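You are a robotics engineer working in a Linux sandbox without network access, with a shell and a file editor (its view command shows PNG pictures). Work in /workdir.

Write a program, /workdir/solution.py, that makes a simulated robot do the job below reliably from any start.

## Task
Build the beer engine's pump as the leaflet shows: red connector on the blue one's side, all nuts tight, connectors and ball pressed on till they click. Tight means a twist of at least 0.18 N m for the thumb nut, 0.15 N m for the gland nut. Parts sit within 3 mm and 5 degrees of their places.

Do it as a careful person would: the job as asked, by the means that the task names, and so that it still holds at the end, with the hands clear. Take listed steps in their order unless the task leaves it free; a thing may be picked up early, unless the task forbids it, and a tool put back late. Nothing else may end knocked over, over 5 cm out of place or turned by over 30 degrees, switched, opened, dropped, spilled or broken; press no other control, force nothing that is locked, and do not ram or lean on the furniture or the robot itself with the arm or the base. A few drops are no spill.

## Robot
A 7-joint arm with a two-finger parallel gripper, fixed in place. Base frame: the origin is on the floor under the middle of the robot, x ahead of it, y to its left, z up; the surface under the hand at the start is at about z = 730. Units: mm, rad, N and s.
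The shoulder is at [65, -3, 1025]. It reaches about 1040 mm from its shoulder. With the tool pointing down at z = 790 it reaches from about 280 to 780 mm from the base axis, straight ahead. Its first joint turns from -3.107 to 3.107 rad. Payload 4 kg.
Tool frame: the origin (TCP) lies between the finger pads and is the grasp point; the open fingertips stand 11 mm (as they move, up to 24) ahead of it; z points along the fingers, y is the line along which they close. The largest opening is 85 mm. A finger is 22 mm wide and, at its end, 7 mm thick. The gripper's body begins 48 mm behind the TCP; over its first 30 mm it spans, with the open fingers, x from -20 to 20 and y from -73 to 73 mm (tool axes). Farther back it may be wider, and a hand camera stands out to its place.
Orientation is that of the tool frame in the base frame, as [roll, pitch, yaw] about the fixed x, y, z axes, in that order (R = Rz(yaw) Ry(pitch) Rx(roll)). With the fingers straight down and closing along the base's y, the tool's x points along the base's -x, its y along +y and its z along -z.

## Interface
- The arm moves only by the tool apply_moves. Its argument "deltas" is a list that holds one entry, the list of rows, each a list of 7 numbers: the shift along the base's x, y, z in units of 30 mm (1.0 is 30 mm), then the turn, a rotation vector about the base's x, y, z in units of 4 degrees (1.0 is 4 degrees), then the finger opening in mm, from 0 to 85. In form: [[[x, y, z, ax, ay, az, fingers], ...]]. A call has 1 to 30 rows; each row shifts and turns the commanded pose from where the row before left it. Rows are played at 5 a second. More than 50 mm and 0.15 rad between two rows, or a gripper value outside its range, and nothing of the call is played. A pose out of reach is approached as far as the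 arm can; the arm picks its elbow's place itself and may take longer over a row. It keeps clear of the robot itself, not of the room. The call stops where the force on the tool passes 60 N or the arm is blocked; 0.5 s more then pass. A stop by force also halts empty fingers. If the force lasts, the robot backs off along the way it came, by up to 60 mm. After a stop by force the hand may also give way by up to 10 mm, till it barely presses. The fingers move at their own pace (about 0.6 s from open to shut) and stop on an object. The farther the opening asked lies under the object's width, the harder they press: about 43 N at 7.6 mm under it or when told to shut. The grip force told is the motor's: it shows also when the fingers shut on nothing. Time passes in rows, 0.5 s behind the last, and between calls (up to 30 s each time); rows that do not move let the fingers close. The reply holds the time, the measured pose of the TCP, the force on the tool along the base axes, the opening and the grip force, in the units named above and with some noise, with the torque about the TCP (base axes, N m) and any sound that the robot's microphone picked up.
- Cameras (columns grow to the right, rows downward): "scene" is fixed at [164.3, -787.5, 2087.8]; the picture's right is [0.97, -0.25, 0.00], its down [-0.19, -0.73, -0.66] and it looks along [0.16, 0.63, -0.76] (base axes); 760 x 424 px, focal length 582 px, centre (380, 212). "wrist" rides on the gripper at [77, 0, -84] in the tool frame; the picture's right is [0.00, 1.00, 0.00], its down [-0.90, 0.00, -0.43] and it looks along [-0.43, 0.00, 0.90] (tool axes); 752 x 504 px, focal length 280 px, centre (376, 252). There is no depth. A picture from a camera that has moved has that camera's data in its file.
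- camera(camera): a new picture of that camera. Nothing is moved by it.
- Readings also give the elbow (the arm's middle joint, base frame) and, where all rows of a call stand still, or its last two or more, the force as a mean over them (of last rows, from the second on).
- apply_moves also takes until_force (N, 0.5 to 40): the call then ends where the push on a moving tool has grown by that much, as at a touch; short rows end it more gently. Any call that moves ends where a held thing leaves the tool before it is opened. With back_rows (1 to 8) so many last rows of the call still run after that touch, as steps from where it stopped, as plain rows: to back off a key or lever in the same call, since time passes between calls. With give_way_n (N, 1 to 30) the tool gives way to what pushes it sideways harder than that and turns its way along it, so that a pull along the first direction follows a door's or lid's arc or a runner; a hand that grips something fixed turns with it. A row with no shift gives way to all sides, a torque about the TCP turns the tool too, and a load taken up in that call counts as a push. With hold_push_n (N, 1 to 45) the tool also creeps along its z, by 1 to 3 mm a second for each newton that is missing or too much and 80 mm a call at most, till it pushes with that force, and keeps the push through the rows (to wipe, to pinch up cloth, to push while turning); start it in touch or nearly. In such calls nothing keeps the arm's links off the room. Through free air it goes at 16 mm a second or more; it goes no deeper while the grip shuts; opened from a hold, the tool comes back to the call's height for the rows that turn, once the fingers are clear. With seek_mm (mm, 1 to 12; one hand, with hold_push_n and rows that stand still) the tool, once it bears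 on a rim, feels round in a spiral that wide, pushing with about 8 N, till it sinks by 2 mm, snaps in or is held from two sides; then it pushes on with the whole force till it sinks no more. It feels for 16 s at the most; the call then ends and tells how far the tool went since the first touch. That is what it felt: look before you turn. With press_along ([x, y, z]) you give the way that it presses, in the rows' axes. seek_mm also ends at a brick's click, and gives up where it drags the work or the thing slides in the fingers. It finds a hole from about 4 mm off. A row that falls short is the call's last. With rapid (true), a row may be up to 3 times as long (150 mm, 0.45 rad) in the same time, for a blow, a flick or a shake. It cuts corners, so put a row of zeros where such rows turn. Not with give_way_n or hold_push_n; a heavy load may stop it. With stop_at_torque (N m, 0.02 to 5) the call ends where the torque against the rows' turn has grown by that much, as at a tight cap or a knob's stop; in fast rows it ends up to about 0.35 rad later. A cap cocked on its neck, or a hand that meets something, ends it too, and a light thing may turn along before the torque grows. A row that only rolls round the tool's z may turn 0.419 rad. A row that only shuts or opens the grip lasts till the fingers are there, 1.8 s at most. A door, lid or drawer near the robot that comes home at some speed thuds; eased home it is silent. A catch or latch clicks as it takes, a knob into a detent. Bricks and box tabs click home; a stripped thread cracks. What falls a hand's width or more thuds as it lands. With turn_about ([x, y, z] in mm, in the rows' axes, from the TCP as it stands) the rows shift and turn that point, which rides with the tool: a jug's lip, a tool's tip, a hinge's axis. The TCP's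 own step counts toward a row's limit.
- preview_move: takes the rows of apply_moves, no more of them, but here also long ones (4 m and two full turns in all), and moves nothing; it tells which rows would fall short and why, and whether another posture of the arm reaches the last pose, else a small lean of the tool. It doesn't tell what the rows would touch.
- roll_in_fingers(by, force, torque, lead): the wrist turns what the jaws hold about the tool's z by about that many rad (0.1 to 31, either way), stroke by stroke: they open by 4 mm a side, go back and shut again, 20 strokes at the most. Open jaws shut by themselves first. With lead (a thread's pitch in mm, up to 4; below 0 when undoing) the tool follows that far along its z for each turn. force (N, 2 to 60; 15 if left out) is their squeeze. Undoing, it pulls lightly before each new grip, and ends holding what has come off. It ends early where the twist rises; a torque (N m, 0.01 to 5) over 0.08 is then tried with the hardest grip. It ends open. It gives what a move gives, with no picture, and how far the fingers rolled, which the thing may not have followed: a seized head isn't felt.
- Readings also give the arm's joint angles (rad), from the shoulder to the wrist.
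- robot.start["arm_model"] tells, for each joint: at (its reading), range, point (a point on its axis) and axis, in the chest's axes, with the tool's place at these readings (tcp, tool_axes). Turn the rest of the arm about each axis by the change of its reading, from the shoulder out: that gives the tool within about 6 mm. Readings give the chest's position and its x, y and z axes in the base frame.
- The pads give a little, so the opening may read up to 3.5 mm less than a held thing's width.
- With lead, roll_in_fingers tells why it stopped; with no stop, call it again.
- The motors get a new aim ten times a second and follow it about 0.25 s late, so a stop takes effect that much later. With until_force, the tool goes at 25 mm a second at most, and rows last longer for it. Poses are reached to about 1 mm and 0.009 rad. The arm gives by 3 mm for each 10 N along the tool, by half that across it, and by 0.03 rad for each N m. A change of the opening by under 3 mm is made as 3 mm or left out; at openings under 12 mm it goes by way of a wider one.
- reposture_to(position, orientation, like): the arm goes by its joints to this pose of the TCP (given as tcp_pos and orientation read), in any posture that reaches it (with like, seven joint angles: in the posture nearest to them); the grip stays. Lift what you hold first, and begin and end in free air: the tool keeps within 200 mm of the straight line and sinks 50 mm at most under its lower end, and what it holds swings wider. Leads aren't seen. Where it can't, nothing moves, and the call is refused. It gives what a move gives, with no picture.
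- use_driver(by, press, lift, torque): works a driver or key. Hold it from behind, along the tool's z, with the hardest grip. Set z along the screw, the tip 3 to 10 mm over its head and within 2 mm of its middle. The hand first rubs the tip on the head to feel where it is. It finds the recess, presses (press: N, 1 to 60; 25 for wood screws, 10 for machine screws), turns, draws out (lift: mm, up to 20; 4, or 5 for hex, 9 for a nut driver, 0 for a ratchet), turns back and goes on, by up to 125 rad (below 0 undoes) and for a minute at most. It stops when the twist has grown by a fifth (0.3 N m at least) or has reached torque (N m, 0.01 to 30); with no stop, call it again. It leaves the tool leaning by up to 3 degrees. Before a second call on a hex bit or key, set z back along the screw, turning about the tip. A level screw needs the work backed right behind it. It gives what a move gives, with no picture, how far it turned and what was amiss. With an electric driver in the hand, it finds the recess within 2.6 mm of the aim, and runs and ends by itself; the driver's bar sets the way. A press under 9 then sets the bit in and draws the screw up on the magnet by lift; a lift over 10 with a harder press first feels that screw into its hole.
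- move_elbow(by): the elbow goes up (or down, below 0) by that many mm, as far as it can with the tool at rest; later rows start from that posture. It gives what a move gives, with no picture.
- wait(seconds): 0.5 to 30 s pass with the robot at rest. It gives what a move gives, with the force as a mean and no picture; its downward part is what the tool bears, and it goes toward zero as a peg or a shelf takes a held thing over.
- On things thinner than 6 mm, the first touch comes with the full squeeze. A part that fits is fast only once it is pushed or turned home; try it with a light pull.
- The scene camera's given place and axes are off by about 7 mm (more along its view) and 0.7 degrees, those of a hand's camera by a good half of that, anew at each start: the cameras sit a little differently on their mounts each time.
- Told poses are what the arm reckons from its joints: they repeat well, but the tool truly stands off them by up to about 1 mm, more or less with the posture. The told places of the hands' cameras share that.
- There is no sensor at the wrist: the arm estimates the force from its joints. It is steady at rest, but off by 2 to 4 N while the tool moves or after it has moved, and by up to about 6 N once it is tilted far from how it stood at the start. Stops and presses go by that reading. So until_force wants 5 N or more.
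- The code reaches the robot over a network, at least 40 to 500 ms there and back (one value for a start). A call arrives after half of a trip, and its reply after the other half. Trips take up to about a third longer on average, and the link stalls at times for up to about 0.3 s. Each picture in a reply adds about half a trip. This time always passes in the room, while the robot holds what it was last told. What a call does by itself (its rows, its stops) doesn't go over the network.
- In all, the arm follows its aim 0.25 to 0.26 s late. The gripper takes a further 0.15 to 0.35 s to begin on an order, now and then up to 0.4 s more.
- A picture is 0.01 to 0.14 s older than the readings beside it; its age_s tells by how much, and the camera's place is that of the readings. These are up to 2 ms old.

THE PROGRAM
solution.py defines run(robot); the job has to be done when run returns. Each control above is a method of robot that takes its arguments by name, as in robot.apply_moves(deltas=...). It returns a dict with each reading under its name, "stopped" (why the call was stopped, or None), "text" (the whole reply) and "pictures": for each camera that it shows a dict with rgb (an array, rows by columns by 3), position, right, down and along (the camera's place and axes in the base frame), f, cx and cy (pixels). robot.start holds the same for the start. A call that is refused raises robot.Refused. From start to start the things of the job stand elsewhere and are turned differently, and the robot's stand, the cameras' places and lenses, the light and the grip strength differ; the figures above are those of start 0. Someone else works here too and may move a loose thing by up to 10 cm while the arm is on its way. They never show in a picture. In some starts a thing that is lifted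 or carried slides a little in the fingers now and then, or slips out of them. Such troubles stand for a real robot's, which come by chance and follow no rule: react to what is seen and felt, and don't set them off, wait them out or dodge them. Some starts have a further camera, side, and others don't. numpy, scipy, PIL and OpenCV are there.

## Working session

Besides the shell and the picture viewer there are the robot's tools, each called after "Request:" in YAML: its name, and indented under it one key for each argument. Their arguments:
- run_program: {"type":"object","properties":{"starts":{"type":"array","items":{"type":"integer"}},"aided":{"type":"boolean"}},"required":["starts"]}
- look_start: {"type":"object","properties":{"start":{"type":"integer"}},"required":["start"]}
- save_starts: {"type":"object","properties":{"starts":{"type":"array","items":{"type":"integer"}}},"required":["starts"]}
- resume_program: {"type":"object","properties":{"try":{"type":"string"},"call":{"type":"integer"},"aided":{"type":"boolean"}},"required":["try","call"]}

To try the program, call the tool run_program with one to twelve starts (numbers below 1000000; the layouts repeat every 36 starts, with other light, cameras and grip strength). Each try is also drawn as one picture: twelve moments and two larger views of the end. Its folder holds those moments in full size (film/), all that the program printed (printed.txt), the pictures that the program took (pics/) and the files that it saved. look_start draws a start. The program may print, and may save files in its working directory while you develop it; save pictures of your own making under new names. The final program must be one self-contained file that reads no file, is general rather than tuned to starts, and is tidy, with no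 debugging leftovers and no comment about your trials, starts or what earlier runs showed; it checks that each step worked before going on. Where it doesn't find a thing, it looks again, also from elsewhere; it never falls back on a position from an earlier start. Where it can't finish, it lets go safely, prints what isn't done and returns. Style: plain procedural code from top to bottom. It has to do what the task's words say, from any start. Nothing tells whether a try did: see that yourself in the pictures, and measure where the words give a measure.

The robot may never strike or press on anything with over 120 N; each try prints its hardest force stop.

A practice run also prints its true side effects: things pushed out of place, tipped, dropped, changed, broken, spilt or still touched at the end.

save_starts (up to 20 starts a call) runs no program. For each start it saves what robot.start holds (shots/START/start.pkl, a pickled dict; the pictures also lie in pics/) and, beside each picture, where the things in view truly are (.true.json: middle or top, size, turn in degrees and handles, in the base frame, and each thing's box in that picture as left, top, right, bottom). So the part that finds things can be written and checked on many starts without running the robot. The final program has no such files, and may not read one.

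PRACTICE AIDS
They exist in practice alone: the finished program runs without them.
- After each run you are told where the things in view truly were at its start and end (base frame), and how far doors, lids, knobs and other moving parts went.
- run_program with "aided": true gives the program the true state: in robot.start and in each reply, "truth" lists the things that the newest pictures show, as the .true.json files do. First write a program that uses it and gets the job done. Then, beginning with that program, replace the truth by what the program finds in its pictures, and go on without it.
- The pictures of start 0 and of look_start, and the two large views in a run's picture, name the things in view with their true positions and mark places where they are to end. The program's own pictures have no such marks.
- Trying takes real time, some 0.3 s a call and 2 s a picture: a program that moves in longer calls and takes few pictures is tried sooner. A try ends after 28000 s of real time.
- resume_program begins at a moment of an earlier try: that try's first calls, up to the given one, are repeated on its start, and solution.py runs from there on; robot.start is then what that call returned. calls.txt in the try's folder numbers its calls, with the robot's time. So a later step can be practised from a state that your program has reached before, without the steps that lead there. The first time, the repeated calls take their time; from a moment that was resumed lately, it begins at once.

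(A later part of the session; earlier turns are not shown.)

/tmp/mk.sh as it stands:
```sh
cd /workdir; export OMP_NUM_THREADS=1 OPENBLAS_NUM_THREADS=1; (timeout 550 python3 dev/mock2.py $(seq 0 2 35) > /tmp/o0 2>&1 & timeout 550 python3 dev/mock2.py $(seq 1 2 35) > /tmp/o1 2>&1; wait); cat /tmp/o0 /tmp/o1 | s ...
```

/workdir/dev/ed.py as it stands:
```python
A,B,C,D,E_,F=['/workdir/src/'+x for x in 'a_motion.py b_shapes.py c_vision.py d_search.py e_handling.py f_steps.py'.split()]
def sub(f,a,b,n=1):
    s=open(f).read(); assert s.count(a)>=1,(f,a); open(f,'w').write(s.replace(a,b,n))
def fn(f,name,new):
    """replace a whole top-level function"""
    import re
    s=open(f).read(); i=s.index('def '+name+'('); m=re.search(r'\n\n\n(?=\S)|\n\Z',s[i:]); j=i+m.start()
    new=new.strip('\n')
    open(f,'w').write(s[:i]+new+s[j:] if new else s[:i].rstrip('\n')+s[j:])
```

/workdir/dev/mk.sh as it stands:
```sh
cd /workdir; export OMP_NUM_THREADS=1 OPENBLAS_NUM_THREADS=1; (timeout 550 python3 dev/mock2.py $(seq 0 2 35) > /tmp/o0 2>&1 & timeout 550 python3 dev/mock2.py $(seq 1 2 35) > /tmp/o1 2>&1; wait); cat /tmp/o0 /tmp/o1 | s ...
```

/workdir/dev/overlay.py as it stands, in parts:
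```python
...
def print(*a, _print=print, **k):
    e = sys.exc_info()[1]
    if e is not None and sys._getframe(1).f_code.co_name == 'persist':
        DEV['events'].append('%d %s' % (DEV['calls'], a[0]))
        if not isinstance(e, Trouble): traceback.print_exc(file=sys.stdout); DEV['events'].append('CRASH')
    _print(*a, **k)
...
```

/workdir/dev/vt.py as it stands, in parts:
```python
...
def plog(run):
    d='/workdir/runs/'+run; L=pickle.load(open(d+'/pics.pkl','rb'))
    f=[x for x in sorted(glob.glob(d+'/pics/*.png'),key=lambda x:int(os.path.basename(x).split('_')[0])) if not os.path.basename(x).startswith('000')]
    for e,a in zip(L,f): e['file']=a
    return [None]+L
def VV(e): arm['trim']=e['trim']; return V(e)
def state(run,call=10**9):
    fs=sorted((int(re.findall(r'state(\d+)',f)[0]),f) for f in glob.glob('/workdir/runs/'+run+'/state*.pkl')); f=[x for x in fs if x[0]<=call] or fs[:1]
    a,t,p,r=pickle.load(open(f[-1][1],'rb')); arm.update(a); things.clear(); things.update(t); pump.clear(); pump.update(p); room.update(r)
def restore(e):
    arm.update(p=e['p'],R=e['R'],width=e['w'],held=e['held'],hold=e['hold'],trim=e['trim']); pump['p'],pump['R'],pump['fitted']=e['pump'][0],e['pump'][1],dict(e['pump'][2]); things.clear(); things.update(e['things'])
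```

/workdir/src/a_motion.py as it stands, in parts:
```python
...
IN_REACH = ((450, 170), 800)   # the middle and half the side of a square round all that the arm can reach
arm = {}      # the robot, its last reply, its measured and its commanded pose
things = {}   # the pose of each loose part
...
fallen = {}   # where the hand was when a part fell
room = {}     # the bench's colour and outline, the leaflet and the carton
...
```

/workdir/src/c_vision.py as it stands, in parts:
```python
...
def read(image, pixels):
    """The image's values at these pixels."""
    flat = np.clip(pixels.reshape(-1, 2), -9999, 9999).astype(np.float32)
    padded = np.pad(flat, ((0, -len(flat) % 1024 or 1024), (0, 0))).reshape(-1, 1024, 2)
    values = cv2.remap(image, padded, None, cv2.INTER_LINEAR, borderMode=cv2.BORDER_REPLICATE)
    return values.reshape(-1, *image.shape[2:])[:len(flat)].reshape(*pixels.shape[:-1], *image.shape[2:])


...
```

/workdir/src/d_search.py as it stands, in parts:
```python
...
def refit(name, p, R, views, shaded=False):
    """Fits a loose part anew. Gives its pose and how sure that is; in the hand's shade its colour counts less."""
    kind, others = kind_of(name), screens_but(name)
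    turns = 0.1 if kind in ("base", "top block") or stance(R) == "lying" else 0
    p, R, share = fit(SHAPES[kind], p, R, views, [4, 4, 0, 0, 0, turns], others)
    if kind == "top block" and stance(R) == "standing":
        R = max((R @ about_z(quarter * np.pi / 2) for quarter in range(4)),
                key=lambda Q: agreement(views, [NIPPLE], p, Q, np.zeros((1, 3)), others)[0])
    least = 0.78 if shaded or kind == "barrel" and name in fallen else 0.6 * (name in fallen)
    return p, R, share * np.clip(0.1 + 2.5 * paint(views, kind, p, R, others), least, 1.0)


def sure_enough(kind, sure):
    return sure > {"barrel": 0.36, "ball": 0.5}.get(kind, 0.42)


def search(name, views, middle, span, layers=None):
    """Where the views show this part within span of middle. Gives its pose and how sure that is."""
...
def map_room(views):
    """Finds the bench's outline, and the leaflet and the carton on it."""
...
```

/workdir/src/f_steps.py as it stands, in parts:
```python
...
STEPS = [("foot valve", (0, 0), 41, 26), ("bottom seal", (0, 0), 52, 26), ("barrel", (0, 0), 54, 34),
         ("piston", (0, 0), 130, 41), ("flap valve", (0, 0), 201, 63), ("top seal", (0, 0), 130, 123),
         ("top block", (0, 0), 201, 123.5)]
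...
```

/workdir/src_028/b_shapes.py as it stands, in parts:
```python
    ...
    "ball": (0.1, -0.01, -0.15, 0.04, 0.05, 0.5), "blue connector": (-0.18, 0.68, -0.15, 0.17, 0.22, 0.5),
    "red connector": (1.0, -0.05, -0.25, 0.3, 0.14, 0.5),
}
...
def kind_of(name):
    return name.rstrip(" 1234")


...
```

```bash
cd /workdir; cat > /tmp/e.py <<'E'
exec(open('/workdir/dev/ed.py').read())
sub(D,'least = 0.78 if shaded or kind == "barrel" and name in fallen else','least = 0.78 if shaded or kind in ("barrel", "piston") and name in fallen else')
sub(B,'"red connector": (1.0, -0.05, -0.25, 0.3, 0.14, 0.5)','"red connector": (0.88, -0.05, -0.3, 0.35, 0.14, 0.55)')
E
python3 /tmp/e.py; cd dev; cat > t40.py <<'E'
import vt
from vt import *
for run in sys.argv[1:]:
    L=plog(run); S=[e for e in L[1:] if 'survey' in e['tag'] and 'sweep' not in e['tag']]; state(run,0); fallen.clear()
    nxt=[e for e in L[1:] if 'survey' not in e['tag']][0]; restore(nxt); old=dict(things); things.clear(); arm['held']=None; oc=list(room['columns']); oo=room['outline']
    views=[]
    for e in S: e['trim']=nxt['trim']; views.append(VV(e))
    t=time.time(); map_room(views); layers={}; out=[]
    for name in sorted((s[0] for s in STEPS), key=lambda name: name in ("barrel", "ball")):
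        p,R,sure=search(name,views,*IN_REACH,layers)
        if sure_enough(kind_of(name),sure): things[name]=p,R
        d=min([np.linalg.norm(p-q[0]) for n,q in old.items() if kind_of(n)==kind_of(name)] or [999]) if p is not None else 999
        if d>1 or sure<.6: out.append((name,round(d,1),round(float(sure),2)))
    print(run,len(S),out,len(oc),len(room['columns']),np.abs(np.array(oc[0][:2])-room['columns'][0][:2]).max().round() if oc else '',cv2.contourArea(room['outline'])/cv2.contourArea(oo),round(time.time()-t),flush=True)
E
export OMP_NUM_THREADS=1; (python3 t40.py 026_start185 026_start190 026_start194 026_start195 026_start214 028_start900 028_start901 > /tmp/p0 2>&1 & python3 t40.py 028_start184 028_start187 028_start191 028_start192 028_start199 028_start207 028_start910 028_start915 > /tmp/p1 2>&1; wait); cat /tmp/p0 /tmp/p1; cd ..; bash dev/mk.sh 20
```

```text
026_start185 17 [] 10 10 0.0 1.0149911537975482 6
026_start190 17 [] 10 10 0.0 1.0386913140033156 6
026_start194 17 [('barrel', np.float64(0.3), 0.54)] 9 9 0.0 1.0047583952832606 7
026_start195 17 [('gland nut', np.float64(8.8), 0.74)] 9 9 0.0 1.003287512287883 5
026_start214 17 [('ball', np.float64(1.2), 0.83)] 10 10 5.0 1.0016895092528264 5
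028_start900 17 [('barrel', np.float64(0.0), 0.55)] 9 9 0.0 1.0027832429579155 5
028_start901 17 [('barrel', np.float64(0.0), 0.54)] 9 9 0.0 1.0051299969823546 5
028_start184 17 [('thumb nut 4', np.float64(216.4), 0.3), ('barrel', np.float64(0.0), 0.53), ('ball', np.float64(0.0), 0.56)] 10 10 0.0 1.0028302317442443 8
028_start187 17 [] 10 10 0.0 1.0 6
028_start191 17 [] 9 9 0.0 1.0065892639348677 6
028_start192 17 [] 9 9 0.0 1.011215077311036 5
028_start199 17 [] 9 9 0.0 1.007036160313444 5
028_start207 17 [('barrel', np.float64(0.0), 0.5), ('ball', np.float64(0.0), 0.58)] 9 9 0.0 1.0065517460721327 6
028_start910 17 [('barrel', np.float64(0.1), 0.56)] 10 10 0.0 1.0385441321692244 6
028_start915 17 [('gland nut', 999, 0.8)] 9 9 0.0 1.0 5
    blue [do_step, do_step, put_on, take_to_fit, take_standing, stand_up, take, take, travel]   !flip [ 0.97  0.53  0.    2.4   1.51  0.89 -2.87] [ 0.9   0.59  0.    2.4  -1.52 -0.88  0.2 ]
    ball [do_step, do_step, put_on, take_to_fit, take_standing, stand_up, set_down]   !gap 5.0 z -0.1
     [survey]   !flip [-0.27  0.4   0.    1.25 -0.    1.49 -2.99] [-0.24  0.38  0.    1.27 -0.    1.49  3.13]
    blue [do_step, do_step, put_on, feel_in, feel_in, lower]   !flip [-0.06  0.46  0.    2.37  1.43  0.03  1.62] [-0.06  0.47  0.    2.38 -1.35 -0.03 -1.88]
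     [survey]   !flip [-0.1   0.24  0.    1.3  -0.    1.59 -3.05] [-0.07  0.24  0.    1.32 -0.    1.59  3.08]
    ball [do_step, do_step, put_on, take_to_fit, take_standing, stand_up, set_down]   !gap 5.0 z -0.1
    blue [do_step, do_step, put_on, feel_in, feel_in, lower]   !flip [ 0.74  0.42  0.    2.42 -1.43  0.06 -1.52] [ 0.74  0.43  0.    2.42  1.53 -0.06  1.81]
    ball [do_step, do_step, put_on, take_to_fit, take_standing, stand_up, set_down]   !gap 5.0 z -0.1
     [survey]   !flip [-0.15  0.22  0.    1.3   0.    1.62 -2.99] [-0.12  0.22  0.    1.32  0.    1.61  3.14]
    red [do_step, do_step, put_on, take_to_fit, take_standing, stand_up, take, take, travel]   !flip [-1.31  0.55  0.    2.19 -1.49  0.86  2.61] [-1.26  0.64  0.    2.19  1.52 -0.84 -0.4 ]
36
```

```bash
cd /workdir; cat dev/build.sh; bash dev/build.sh; python3 -m pyflakes solution.py 2>/dev/null | head; python3 -c "import ast;ast.parse(open('solution.py').read())"; tail -5 solution.py; cp -r src src_029
```

```text
cd /workdir; cat src/[a-f]_*.py dev/overlay.py $1 > solution.py; python3 -c "import ast;ast.parse(open('solution.py').read())" && wc -l solution.py
1803 solution.py
    try: _run(_Spy(robot))
    except Exception as e:
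        traceback.print_exc(file=sys.stdout); DEV['events'].append('CRASH %s %r' % (DEV['step'], e))
    _dump(); sys.stdout = so
    print(len(pump['fitted']), 'fitted;', '; '.join(DEV['events'])[:500])
```

Request:
run_program:
  starts: [1008,1009,1010,1011,1012,1013,1014,1015,1016,1017,1018,1019]

```text
start 1008: the program ran to its end; ended at 1908 s after 630 calls; force stops 0; side effects: none; picture: runs/029_start1008/film.png
truly, at the start (base frame, mm): pump base middle [454.0, 313.0, 808.0], turned -45.0 degrees; foot valve middle [163.0, 487.0, 743.0], turned 89.0 degrees; bottom seal middle [322.0, 201.0, 734.0], turned 8.0 degrees; pump barrel middle [240.0, 554.0, 777.0], turned -149.0 degrees; piston middle [326.0, 431.0, 810.0], turned 6.0 degrees; flap valve middle [7.0, 503.0, 736.0], turned -142.0 degrees; top seal middle [233.0, 381.0, 734.0], turned -171.0 degrees; top block middle [661.0, 226.0, 747.0], turned -14.0 degrees; gland seal middle [827.0, 154.0, 734.0], turned -123.0 degrees; thumb nut middle [374.0, 118.0, 737.0], turned 51.0 degrees; thumb nut middle [538.0, 190.0, 737.0], turned 18.0 degrees; thumb nut middle [634.0, 41.0, 737.0], turned -98.0 degrees; thumb nut middle [541.0, 59.0, 737.0], turned 58.0 degrees; gland nut middle [565.0, -24.0, 741.0], turned -83.0 degrees; rod ball middle [590.0, 108.0, 739.0], turned -22.0 degrees; inlet connector middle [470.0, 67.0, 739.0], turned 133.0 degrees
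truly, at the end (base frame, mm): pump base middle [454.0, 313.0, 808.0], turned -45.0 degrees; bottom seal middle [466.0, 325.0, 760.0], turned 15.0 degrees; pump barrel middle [467.0, 326.0, 811.0], turned -173.0 degrees; piston middle [467.0, 326.0, 851.0], turned -19.0 degrees; top block middle [467.0, 325.0, 871.0], turned -45.0 degrees; thumb nut middle [523.0, 325.0, 882.0], turned 38.0 degrees; thumb nut middle [467.0, 269.0, 882.0], turned 45.0 degrees; thumb nut middle [467.0, 382.0, 882.0], turned -81.0 degrees; thumb nut middle [410.0, 326.0, 882.0], turned 35.0 degrees; gland nut middle [467.0, 325.0, 891.0], turned -72.0 degrees; rod ball middle [467.0, 326.0, 934.0], turned 124.0 degrees; inlet connector middle [413.0, 272.0, 776.0], turned -47.0 degrees; outlet connector middle [440.0, 298.0, 894.0], turned -65.0 degrees; leaflet middle [747.0, 494.0, 863.0], turned -48.0 degrees
16 fitted; flap valve@167 heard: thud

start 1009: the program ran to its end; ended at 1733 s after 674 calls; force stops 0; side effects: none; picture: runs/029_start1009/film.png
truly, at the start (base frame, mm): pump base middle [343.0, 310.0, 808.0], turned 136.0 degrees; foot valve middle [425.0, 386.0, 743.0], turned -149.0 degrees; bottom seal middle [37.0, 542.0, 734.0], turned 17.0 degrees; pump barrel middle [191.0, 566.0, 777.0], turned 42.0 degrees; piston middle [91.0, 616.0, 810.0], turned 85.0 degrees; flap valve middle [112.0, 421.0, 736.0], turned -109.0 degrees; top seal middle [443.0, 457.0, 734.0], turned 31.0 degrees; top block middle [678.0, 299.0, 747.0], turned -36.0 degrees; gland seal middle [330.0, 523.0, 734.0], turned -104.0 degrees; thumb nut middle [539.0, 47.0, 737.0], turned -151.0 degrees; thumb nut middle [787.0, 148.0, 737.0], turned 140.0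 degrees; thumb nut middle [527.0, 232.0, 737.0], turned -133.0 degrees; thumb nut middle [478.0, 88.0, 737.0], turned 137.0 degrees; gland nut middle [201.0, 375.0, 741.0], turned 65.0 degrees; rod ball middle [563.0, -20.0, 739.0], turned -102.0 degrees; inlet connector middle [578.0, 382.0, 739.0], turned -118.0 degrees
truly, at the end (base frame, mm): pump base middle [343.0, 310.0, 808.0], turned 136.0 degrees; bottom seal middle [330.0, 297.0, 760.0], turned -37.0 degrees; top block middle [329.0, 297.0, 871.0], turned 136.0 degrees; thumb nut middle [331.0, 241.0, 882.0], turned -147.0 degrees; thumb nut middle [330.0, 354.0, 882.0], turned 176.0 degrees; thumb nut middle [387.0, 298.0, 882.0], turned -175.0 degrees; thumb nut middle [274.0, 297.0, 882.0], turned 155.0 degrees; gland nut middle [329.0, 297.0, 891.0], turned 16.0 degrees; rod ball middle [329.0, 296.0, 934.0], turned -26.0 degrees; inlet connector middle [384.0, 352.0, 776.0], turned 135.0 degrees; outlet connector middle [357.0, 325.0, 895.0], turned 134.0 degrees
16 fitted; flap valve@161 heard: thud

start 1010: the program ran to its end; ended at 1880 s after 725 calls; force stops 0; side effects: none; picture: runs/029_start1010/film.png
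truly, at the start (base frame, mm): pump base middle [519.0, 467.0, 808.0], turned 26.0 degrees; foot valve middle [432.0, 378.0, 743.0], turned 25.0 degrees; bottom seal middle [267.0, 421.0, 734.0], turned 83.0 degrees; pump barrel middle [244.0, 683.0, 777.0], turned 98.0 degrees; piston middle [277.0, 544.0, 810.0], turned -99.0 degrees; flap valve middle [394.0, 609.0, 736.0], turned 34.0 degrees; top seal middle [148.0, 523.0, 734.0], turned -171.0 degrees; top block middle [632.0, 301.0, 747.0], turned 144.0 degrees; gland seal middle [596.0, 159.0, 734.0], turned -30.0 degrees; thumb nut middle [825.0, 92.0, 737.0], turned 142.0 degrees; thumb nut middle [802.0, 6.0, 737.0], turned -155.0 degrees; thumb nut middle [453.0, 199.0, 737.0], turned 139.0 degrees; thumb nut middle [638.0, 71.0, 737.0], turned 165.0 degrees; gland nut middle [391.0, 340.0, 741.0], turned 81.0 degrees; rod ball middle [439.0, 149.0, 739.0], turned -152.0 degrees; inlet connector middle [731.0, 150.0, 739.0], turned 122.0 degrees
truly, at the end (base frame, mm): pump base middle [507.0, 446.0, 808.0], turned 34.0 degrees; bottom seal middle [496.0, 459.0, 760.0], turned 57.0 degrees; pump barrel middle [497.0, 461.0, 811.0], turned 62.0 degrees; piston middle [498.0, 461.0, 851.0], turned -125.0 degrees; top block middle [497.0, 461.0, 871.0], turned 34.0 degrees; thumb nut middle [552.0, 449.0, 882.0], turned 139.0 degrees; thumb nut middle [441.0, 471.0, 882.0], turned -140.0 degrees; thumb nut middle [508.0, 516.0, 882.0], turned 135.0 degrees; thumb nut middle [486.0, 405.0, 882.0], turned 172.0 degrees; gland nut middle [497.0, 461.0, 891.0], turned 97.0 degrees; rod ball middle [498.0, 461.0, 934.0], turned 135.0 degrees; inlet connector middle [539.0, 397.0, 776.0], turned -94.0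 degrees; outlet connector middle [519.0, 428.0, 894.0], turned 83.0 degrees; leaflet middle [748.0, 549.0, 863.0], turned -46.0 degrees
16 fitted; gland seal@488 stopped in row 1: the held thing left the tool; the commande

start 1011: the program ran to its end; ended at 1920 s after 687 calls; force stops 0; side effects: none; picture: runs/029_start1011/film.png
truly, at the start (base frame, mm): pump base middle [490.0, -41.0, 808.0], turned -99.0 degrees; foot valve middle [582.0, -153.0, 743.0], turned -107.0 degrees; bottom seal middle [344.0, 151.0, 734.0], turned 150.0 degrees; pump barrel middle [515.0, 268.0, 777.0], turned 51.0 degrees; piston middle [366.0, 404.0, 810.0], turned -130.0 degrees; flap valve middle [552.0, 107.0, 736.0], turned 111.0 degrees; top seal middle [662.0, 390.0, 734.0], turned -172.0 degrees; top block middle [389.0, -313.0, 747.0], turned 9.0 degrees; gland seal middle [317.0, -203.0, 734.0], turned 27.0 degrees; thumb nut middle [291.0, -73.0, 737.0], turned -15.0 degrees; thumb nut middle [308.0, 51.0, 737.0], turned 129.0 degrees; thumb nut middle [622.0, -229.0, 737.0], turned 156.0 degrees; thumb nut middle [288.0, -282.0, 737.0], turned -106.0 degrees; gland nut middle [736.0, -283.0, 741.0], turned 62.0 degrees; rod ball middle [621.0, -147.0, 739.0], turned -7.0 degrees; inlet connector middle [546.0, -208.0, 739.0], turned -125.0 degrees
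truly, at the end (base frame, mm): pump base middle [491.0, -41.0, 808.0], turned -99.0 degrees; bottom seal middle [508.0, -44.0, 760.0], turned 112.0 degrees; pump barrel middle [508.0, -43.0, 811.0], turned 12.0 degrees; piston middle [507.0, -43.0, 851.0], turned 172.0 degrees; top block middle [508.0, -43.0, 871.0], turned -99.0 degrees; thumb nut middle [474.0, 2.0, 882.0], turned 148.0 degrees; thumb nut middle [541.0, -90.0, 882.0], turned -141.0 degrees; thumb nut middle [553.0, -11.0, 882.0], turned 147.0 degrees; thumb nut middle [462.0, -77.0, 882.0], turned -62.0 degrees; gland nut middle [508.0, -43.0, 891.0], turned 55.0 degrees; rod ball middle [507.0, -43.0, 934.0], turned 82.0 degrees; inlet connector middle [433.0, -32.0, 776.0], turned 122.0 degrees; outlet connector middle [469.0, -37.0, 895.0], turned 137.0 degrees; leaflet middle [830.0, 58.0, 863.0], turned -85.0 degrees
16 fitted;

start 1012: the program ran to its end; ended at 1867 s after 635 calls; force stops 0; side effects: none; picture: runs/029_start1012/film.png
truly, at the start (base frame, mm): pump base middle [536.0, 424.0, 808.0], turned 132.0 degrees; foot valve middle [391.0, 464.0, 743.0], turned -154.0 degrees; bottom seal middle [389.0, 187.0, 734.0], turned -167.0 degrees; pump barrel middle [588.0, 238.0, 777.0], turned 66.0 degrees; piston middle [364.0, 335.0, 810.0], turned -173.0 degrees; flap valve middle [236.0, 339.0, 736.0], turned -110.0 degrees; top seal middle [250.0, 459.0, 734.0], turned 8.0 degrees; top block middle [773.0, 266.0, 747.0], turned -50.0 degrees; gland seal middle [775.0, -52.0, 734.0], turned -63.0 degrees; thumb nut middle [694.0, -106.0, 737.0], turned -85.0 degrees; thumb nut middle [609.0, 130.0, 737.0], turned 51.0 degrees; thumb nut middle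 [463.0, 332.0, 737.0], turned -53.0 degrees; thumb nut middle [836.0, 187.0, 737.0], turned -67.0 degrees; gland nut middle [741.0, 56.0, 741.0], turned 129.0 degrees; rod ball middle [857.0, 121.0, 739.0], turned -128.0 degrees; inlet connector middle [700.0, 169.0, 739.0], turned 28.0 degrees
truly, at the end (base frame, mm): pump base middle [511.0, 412.0, 808.0], turned 127.0 degrees; bottom seal middle [498.0, 402.0, 760.0], turned -160.0 degrees; pump barrel middle [498.0, 402.0, 811.0], turned 82.0 degrees; piston middle [498.0, 403.0, 851.0], turned -176.0 degrees; flap valve middle [498.0, 403.0, 799.0], turned -112.0 degrees; top block middle [497.0, 403.0, 871.0], turned 127.0 degrees; thumb nut middle [553.0, 394.0, 882.0], turned -98.0 degrees; thumb nut middle [441.0, 409.0, 882.0], turned 60.0 degrees; thumb nut middle [505.0, 458.0, 882.0], turned 3.0 degrees; thumb nut middle [490.0, 346.0, 882.0], turned -70.0 degrees; gland nut middle [497.0, 403.0, 891.0], turned 152.0 degrees; rod ball middle [857.0, 121.0, 739.0], turned -128.0 degrees; inlet connector middle [594.0, 404.0, 747.0], turned -51.0 degrees; outlet connector middle [654.0, -12.0, 739.0], turned 145.0 degrees; leaflet middle [746.0, 560.0, 863.0], turned -48.0 degrees
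13 fitted; flap valve@246 heard: thud; gland seal@494 stopped in row 1: the held thing left the tool; the commande; 613 blue connector: it does not show in its place; 629 blue connector: the hand cannot get at it; 630 blue connector: the hand cannot get at it; 631 blue connector: the hand cannot get at it; 632 blue connector: the hand cannot get at it; 633 blue connector: the hand cannot get at it

start 1013: the program ran to its end; ended at 1908 s after 743 calls; force stops 0; side effects: none; picture: runs/029_start1013/film.png
truly, at the start (base frame, mm): pump base middle [479.0, 523.0, 808.0], turned -58.0 degrees; foot valve middle [447.0, 169.0, 743.0], turned -59.0 degrees; bottom seal middle [145.0, 441.0, 734.0], turned 26.0 degrees; pump barrel middle [52.0, 612.0, 777.0], turned 80.0 degrees; piston middle [324.0, 853.0, 810.0], turned -78.0 degrees; flap valve middle [287.0, 547.0, 736.0], turned 159.0 degrees; top seal middle [173.0, 590.0, 734.0], turned -112.0 degrees; top block middle [616.0, 310.0, 747.0], turned 46.0 degrees; gland seal middle [556.0, 171.0, 734.0], turned 41.0 degrees; thumb nut middle [545.0, 226.0, 737.0], turned 20.0 degrees; thumb nut middle [499.0, 298.0, 737.0], turned -18.0 degrees; thumb nut middle [744.0, 390.0, 737.0], turned -49.0 degrees; thumb nut middle [488.0, 75.0, 737.0], turned -20.0 degrees; gland nut middle [574.0, 417.0, 741.0], turned 87.0 degrees; rod ball middle [491.0, 143.0, 739.0], turned 151.0 degrees; inlet connector middle [294.0, 340.0, 739.0], turned -128.0 degrees
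truly, at the end (base frame, mm): pump base middle [436.0, 492.0, 808.0], turned -63.0 degrees; top block middle [452.0, 500.0, 871.0], turned -63.0 degrees; thumb nut middle [506.0, 482.0, 882.0], turned -21.0 degrees; thumb nut middle [398.0, 518.0, 882.0], turned 42.0 degrees; thumb nut middle [434.0, 446.0, 882.0], turned -49.0 degrees; thumb nut middle [470.0, 553.0, 882.0], turned -1.0 degrees; gland nut middle [452.0, 500.0, 891.0], turned 65.0 degrees; rod ball middle [453.0, 501.0, 934.0], turned 148.0 degrees; inlet connector middle [384.0, 466.0, 776.0], turned -62.0 degrees; outlet connector middle [418.0, 482.0, 894.0], turned -148.0 degrees; leaflet middle [626.0, 712.0, 863.0], turned -44.0 degrees
16 fitted; 225 piston: it has slid in the fingers; flap valve@291 heard: thud

start 1014: the program ran to its end; ended at 1791 s after 684 calls; force stops 0; side effects: none; picture: runs/029_start1014/film.png
truly, at the start (base frame, mm): pump base middle [468.0, 39.0, 808.0], turned 85.0 degrees; foot valve middle [372.0, -107.0, 743.0], turned -73.0 degrees; bottom seal middle [367.0, 382.0, 734.0], turned 161.0 degrees; pump barrel middle [625.0, 30.0, 777.0], turned -157.0 degrees; piston middle [389.0, 263.0, 810.0], turned 142.0 degrees; flap valve middle [331.0, 58.0, 736.0], turned -9.0 degrees; top seal middle [598.0, 216.0, 734.0], turned 48.0 degrees; top block middle [569.0, -217.0, 747.0], turned -21.0 degrees; gland seal middle [586.0, 128.0, 734.0], turned 154.0 degrees; thumb nut middle [469.0, 165.0, 737.0], turned -75.0 degrees; thumb nut middle [288.0, -104.0, 737.0], turned 143.0 degrees; thumb nut middle [710.0, -326.0, 737.0], turned -82.0 degrees; thumb nut middle [312.0, -44.0, 737.0], turned 175.0 degrees; gland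 nut middle [629.0, -53.0, 741.0], turned -141.0 degrees; rod ball middle [388.0, -356.0, 739.0], turned 6.0 degrees; inlet connector middle [575.0, -436.0, 739.0], turned -1.0 degrees
truly, at the end (base frame, mm): pump base middle [468.0, 38.0, 808.0], turned 85.0 degrees; bottom seal middle [451.0, 40.0, 760.0], turned 107.0 degrees; pump barrel middle [451.0, 40.0, 811.0], turned -162.0 degrees; piston middle [451.0, 40.0, 851.0], turned 107.0 degrees; flap valve middle [451.0, 40.0, 799.0], turned -122.0 degrees; top block middle [450.0, 40.0, 871.0], turned 84.0 degrees; thumb nut middle [415.0, 84.0, 882.0], turned -138.0 degrees; thumb nut middle [407.0, 4.0, 882.0], turned -80.0 degrees; thumb nut middle [494.0, 76.0, 882.0], turned -43.0 degrees; thumb nut middle [487.0, -4.0, 882.0], turned -17.0 degrees; gland nut middle [450.0, 40.0, 891.0], turned -143.0 degrees; rod ball middle [451.0, 41.0, 934.0], turned 94.0 degrees; inlet connector middle [527.0, 33.0, 776.0], turned -134.0 degrees; outlet connector middle [490.0, 36.0, 895.0], turned -111.0 degrees
16 fitted;

start 1015: the program ran to its end; ended at 1942 s after 734 calls; force stops 0; side effects: none; picture: runs/029_start1015/film.png
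truly, at the start (base frame, mm): pump base middle [590.0, 9.0, 808.0], turned 17.0 degrees; foot valve middle [367.0, 143.0, 743.0], turned -155.0 degrees; bottom seal middle [675.0, 404.0, 734.0], turned -121.0 degrees; pump barrel middle [511.0, 210.0, 777.0], turned -114.0 degrees; piston middle [638.0, 295.0, 810.0], turned -16.0 degrees; flap valve middle [413.0, 227.0, 736.0], turned 86.0 degrees; top seal middle [409.0, 331.0, 734.0], turned 172.0 degrees; top block middle [582.0, -215.0, 747.0], turned -21.0 degrees; gland seal middle [420.0, -78.0, 734.0], turned -77.0 degrees; thumb nut middle [621.0, -420.0, 737.0], turned -89.0 degrees; thumb nut middle [408.0, -405.0, 737.0], turned -7.0 degrees; thumb nut middle [364.0, 59.0, 737.0], turned -123.0 degrees; thumb nut middle [489.0, -386.0, 737.0], turned 156.0 degrees; gland nut middle [435.0, -134.0, 741.0], turned 38.0 degrees; rod ball middle [451.0, 33.0, 739.0], turned 114.0 degrees; inlet connector middle [356.0, -389.0, 739.0], turned 5.0 degrees
truly, at the end (base frame, mm): pump base middle [589.0, 9.0, 808.0], turned 17.0 degrees; bottom seal middle [583.0, 26.0, 760.0], turned -132.0 degrees; pump barrel middle [584.0, 26.0, 811.0], turned -116.0 degrees; piston middle [585.0, 27.0, 851.0], turned -39.0 degrees; flap valve middle [585.0, 26.0, 799.0], turned 59.0 degrees; top block middle [584.0, 27.0, 871.0], turned 17.0 degrees; thumb nut middle [534.0, 52.0, 882.0], turned -119.0 degrees; thumb nut middle [634.0, 0.0, 882.0], turned 10.0 degrees; thumb nut middle [610.0, 76.0, 882.0], turned -149.0 degrees; thumb nut middle [558.0, -24.0, 882.0], turned 169.0 degrees; gland nut middle [584.0, 27.0, 891.0], turned -33.0 degrees; rod ball middle [585.0, 27.0, 934.0], turned -62.0 degrees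; inlet connector middle [606.0, -47.0, 776.0], turned 15.0 degrees; outlet connector middle [596.0, -10.0, 894.0], turned 20.0 degrees; leaflet middle [828.0, 52.0, 863.0], turned -94.0 degrees
16 fitted; foot valve@50 heard: thud | stopped in row 12: the held thing left the too; 51 foot valve: it slipped out of the fingers; flap valve@274 heard: thud; thumb nut 3@399 stopped in row 3: the held thing left the tool; the commande; 400 thumb nut 3: it slipped out of the fingers

start 1016: the program ran to its end; ended at 2254 s after 818 calls; force stops 0; side effects: none; picture: runs/029_start1016/film.png
truly, at the start (base frame, mm): pump base middle [517.0, 361.0, 808.0], turned -19.0 degrees; foot valve middle [474.0, 217.0, 743.0], turned -57.0 degrees; bottom seal middle [222.0, 389.0, 734.0], turned 126.0 degrees; pump barrel middle [499.0, 554.0, 777.0], turned -27.0 degrees; piston middle [139.0, 457.0, 810.0], turned 118.0 degrees; flap valve middle [141.0, 611.0, 736.0], turned 179.0 degrees; top seal middle [196.0, 727.0, 734.0], turned 95.0 degrees; top block middle [759.0, 209.0, 747.0], turned -170.0 degrees; gland seal middle [684.0, 24.0, 734.0], turned -77.0 degrees; thumb nut middle [616.0, 150.0, 737.0], turned 169.0 degrees; thumb nut middle [542.0, 148.0, 737.0], turned -45.0 degrees; thumb nut middle [646.0, 243.0, 737.0], turned 138.0 degrees; thumb nut middle [411.0, 211.0, 737.0], turned -138.0 degrees; gland nut middle [623.0, 455.0, 741.0], turned 54.0 degrees; rod ball middle [669.0, 95.0, 739.0], turned -170.0 degrees; inlet connector middle [573.0, 205.0, 739.0], turned 166.0 degrees
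truly, at the end (base frame, mm): pump base middle [517.0, 361.0, 808.0], turned -20.0 degrees; bottom seal middle [522.0, 377.0, 760.0], turned 126.0 degrees; pump barrel middle [523.0, 378.0, 811.0], turned -7.0 degrees; piston middle [524.0, 378.0, 851.0], turned 79.0 degrees; top block middle [523.0, 377.0, 871.0], turned -19.0 degrees; thumb nut middle [547.0, 326.0, 882.0], turned 103.0 degrees; thumb nut middle [499.0, 428.0, 882.0], turned -25.0 degrees; thumb nut middle [472.0, 353.0, 882.0], turned 113.0 degrees; thumb nut middle [574.0, 401.0, 882.0], turned -155.0 degrees; gland nut middle [523.0, 377.0, 891.0], turned 5.0 degrees; rod ball middle [524.0, 378.0, 934.0], turned 130.0 degrees; inlet connector middle [498.0, 305.0, 776.0], turned 109.0 degrees; outlet connector middle [510.0, 340.0, 895.0], turned 96.0 degrees; leaflet middle [753.0, 558.0, 863.0], turned -53.0 degrees
16 fitted; flap valve@185 stopped in row 1: the held thing left the tool; the commande; 188 flap valve: it slipped out of the fingers; red connector@696 stopped in row 5: the held thing left the tool; the commande; 697 red connector: it slipped out of the fingers

start 1017: the program ran to its end; ended at 1891 s after 673 calls; force stops 0; side effects: none; picture: runs/029_start1017/film.png
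truly, at the start (base frame, mm): pump base middle [423.0, -79.0, 808.0], turned 102.0 degrees; foot valve middle [623.0, 239.0, 743.0], turned -37.0 degrees; bottom seal middle [408.0, 185.0, 734.0], turned -180.0 degrees; pump barrel middle [640.0, 59.0, 777.0], turned -104.0 degrees; piston middle [575.0, -56.0, 810.0], turned -45.0 degrees; flap valve middle [541.0, 53.0, 736.0], turned 176.0 degrees; top seal middle [345.0, 357.0, 734.0], turned -121.0 degrees; top block middle [647.0, -191.0, 747.0], turned 179.0 degrees; gland seal middle [415.0, 61.0, 734.0], turned -137.0 degrees; thumb nut middle [426.0, -225.0, 737.0], turned 138.0 degrees; thumb nut middle [563.0, -150.0, 737.0], turned 174.0 degrees; thumb nut middle [622.0, -444.0, 737.0], turned 161.0 degrees; thumb nut middle [329.0, -237.0, 737.0], turned 145.0 degrees; gland nut middle [420.0, -382.0, 741.0], turned 70.0 degrees; rod ball middle [600.0, -384.0, 739.0], turned 49.0 degrees; inlet connector middle [309.0, -291.0, 739.0], turned -115.0 degrees
truly, at the end (base frame, mm): pump base middle [423.0, -79.0, 808.0], turned 102.0 degrees; bottom seal middle [405.0, -83.0, 760.0], turned 164.0 degrees; pump barrel middle [406.0, -83.0, 811.0], turned -102.0 degrees; piston middle [406.0, -83.0, 851.0], turned -52.0 degrees; flap valve middle [406.0, -82.0, 799.0], turned 157.0 degrees; top block middle [406.0, -83.0, 871.0], turned 102.0 degrees; thumb nut middle [453.0, -114.0, 882.0], turned 112.0 degrees; thumb nut middle [375.0, -131.0, 882.0], turned 164.0 degrees; thumb nut middle [436.0, -35.0, 882.0], turned -136.0 degrees; thumb nut middle [358.0, -52.0, 882.0], turned 156.0 degrees; gland nut middle [406.0, -83.0, 891.0], turned 98.0 degrees; rod ball middle [406.0, -83.0, 934.0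], turned -127.0 degrees; inlet connector middle [480.0, -67.0, 776.0], turned -21.0 degrees; outlet connector middle [445.0, -75.0, 895.0], turned -120.0 degrees
16 fitted; blue connector@484 stopped in row 7: the held thing left the tool; the commande; 485 blue connector: it slipped out of the fingers

start 1018: the program ran to its end; ended at 2158 s after 670 calls; force stops 0; side effects: none; picture: runs/029_start1018/film.png
truly, at the start (base frame, mm): pump base middle [508.0, -57.0, 808.0], turned 19.0 degrees; foot valve middle [374.0, -81.0, 743.0], turned -80.0 degrees; bottom seal middle [352.0, 119.0, 734.0], turned 53.0 degrees; pump barrel middle [431.0, 271.0, 777.0], turned 2.0 degrees; piston middle [534.0, 397.0, 810.0], turned 127.0 degrees; flap valve middle [447.0, 136.0, 736.0], turned 30.0 degrees; top seal middle [405.0, 407.0, 734.0], turned -157.0 degrees; top block middle [557.0, -278.0, 747.0], turned 128.0 degrees; gland seal middle [534.0, 82.0, 734.0], turned -26.0 degrees; thumb nut middle [322.0, 19.0, 737.0], turned -14.0 degrees; thumb nut middle [312.0, -106.0, 737.0], turned 93.0 degrees; thumb nut middle [436.0, -263.0, 737.0], turned -77.0 degrees; thumb nut middle [566.0, -462.0, 737.0], turned 19.0 degrees; gland nut middle [309.0, -188.0, 741.0], turned -92.0 degrees; rod ball middle [627.0, -417.0, 739.0], turned 158.0 degrees; inlet connector middle [390.0, -369.0, 739.0], turned 44.0 degrees
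truly, at the end (base frame, mm): pump base middle [507.0, -57.0, 808.0], turned 19.0 degrees; bottom seal middle [502.0, -41.0, 760.0], turned 52.0 degrees; pump barrel middle [502.0, -41.0, 811.0], turned -19.0 degrees; piston middle [502.0, -41.0, 851.0], turned 86.0 degrees; flap valve middle [503.0, -41.0, 799.0], turned 17.0 degrees; top block middle [502.0, -41.0, 871.0], turned 19.0 degrees; thumb nut middle [477.0, -91.0, 882.0], turned -37.0 degrees; thumb nut middle [450.0, -16.0, 882.0], turned 77.0 degrees; thumb nut middle [526.0, 10.0, 882.0], turned -50.0 degrees; thumb nut middle [552.0, -65.0, 882.0], turned 9.0 degrees; gland nut middle [502.0, -41.0, 891.0], turned -137.0 degrees; rod ball middle [502.0, -41.0, 934.0], turned 89.0 degrees; inlet connector middle [526.0, -112.0, 776.0], turned 18.0 degrees; outlet connector middle [515.0, -78.0, 895.0], turned 22.0 degrees; leaflet middle [748.0, 31.0, 863.0], turned -86.0 degrees
16 fitted;

start 1019: the program ran to its end; ended at 2540 s after 1035 calls; force stops 0; side effects: none; picture: runs/029_start1019/film.png
truly, at the start (base frame, mm): pump base middle [347.0, 407.0, 808.0], turned -47.0 degrees; foot valve middle [131.0, 449.0, 743.0], turned 59.0 degrees; bottom seal middle [276.0, 557.0, 734.0], turned -86.0 degrees; pump barrel middle [419.0, 761.0, 777.0], turned 42.0 degrees; piston middle [45.0, 588.0, 810.0], turned -117.0 degrees; flap valve middle [109.0, 506.0, 736.0], turned -82.0 degrees; top seal middle [242.0, 678.0, 734.0], turned -149.0 degrees; top block middle [454.0, 591.0, 747.0], turned -153.0 degrees; gland seal middle [412.0, 175.0, 734.0], turned 137.0 degrees; thumb nut middle [184.0, 402.0, 737.0], turned -73.0 degrees; thumb nut middle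 [525.0, 477.0, 737.0], turned 113.0 degrees; thumb nut middle [615.0, 65.0, 737.0], turned 155.0 degrees; thumb nut middle [656.0, 118.0, 737.0], turned -11.0 degrees; gland nut middle [773.0, 283.0, 741.0], turned -115.0 degrees; rod ball middle [306.0, 260.0, 739.0], turned 139.0 degrees; inlet connector middle [560.0, -5.0, 739.0], turned 81.0 degrees
truly, at the end (base frame, mm): pump base middle [347.0, 408.0, 808.0], turned -48.0 degrees; bottom seal middle [361.0, 419.0, 760.0], turned -105.0 degrees; pump barrel middle [360.0, 420.0, 811.0], turned 25.0 degrees; piston middle [360.0, 419.0, 851.0], turned -154.0 degrees; flap valve middle [360.0, 418.0, 799.0], turned -122.0 degrees; top block middle [361.0, 419.0, 871.0], turned -47.0 degrees; thumb nut middle [363.0, 476.0, 882.0], turned -112.0 degrees; thumb nut middle [358.0, 363.0, 882.0], turned 115.0 degrees; thumb nut middle [417.0, 417.0, 882.0], turned 156.0 degrees; thumb nut middle [304.0, 422.0, 882.0], turned -36.0 degrees; gland nut middle [361.0, 419.0, 891.0], turned -101.0 degrees; rod ball middle [526.0, 268.0, 739.0], turned -151.0 degrees; inlet connector middle [304.0, 368.0, 776.0], turned -50.0 degrees; outlet connector middle [332.0, 393.0, 906.0], turned 156.0 degrees; leaflet middle [718.0, 605.0, 863.0], turned -44.0 degrees
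14 fitted; 737 red connector: it does not go on; 868 red connector: it does not go on; 997 red connector: it does not show in its place; 1031 red connector: the hand cannot get at it; 1032 red connector: the hand cannot get at it; 1033 red connector: the hand cannot get at it
```

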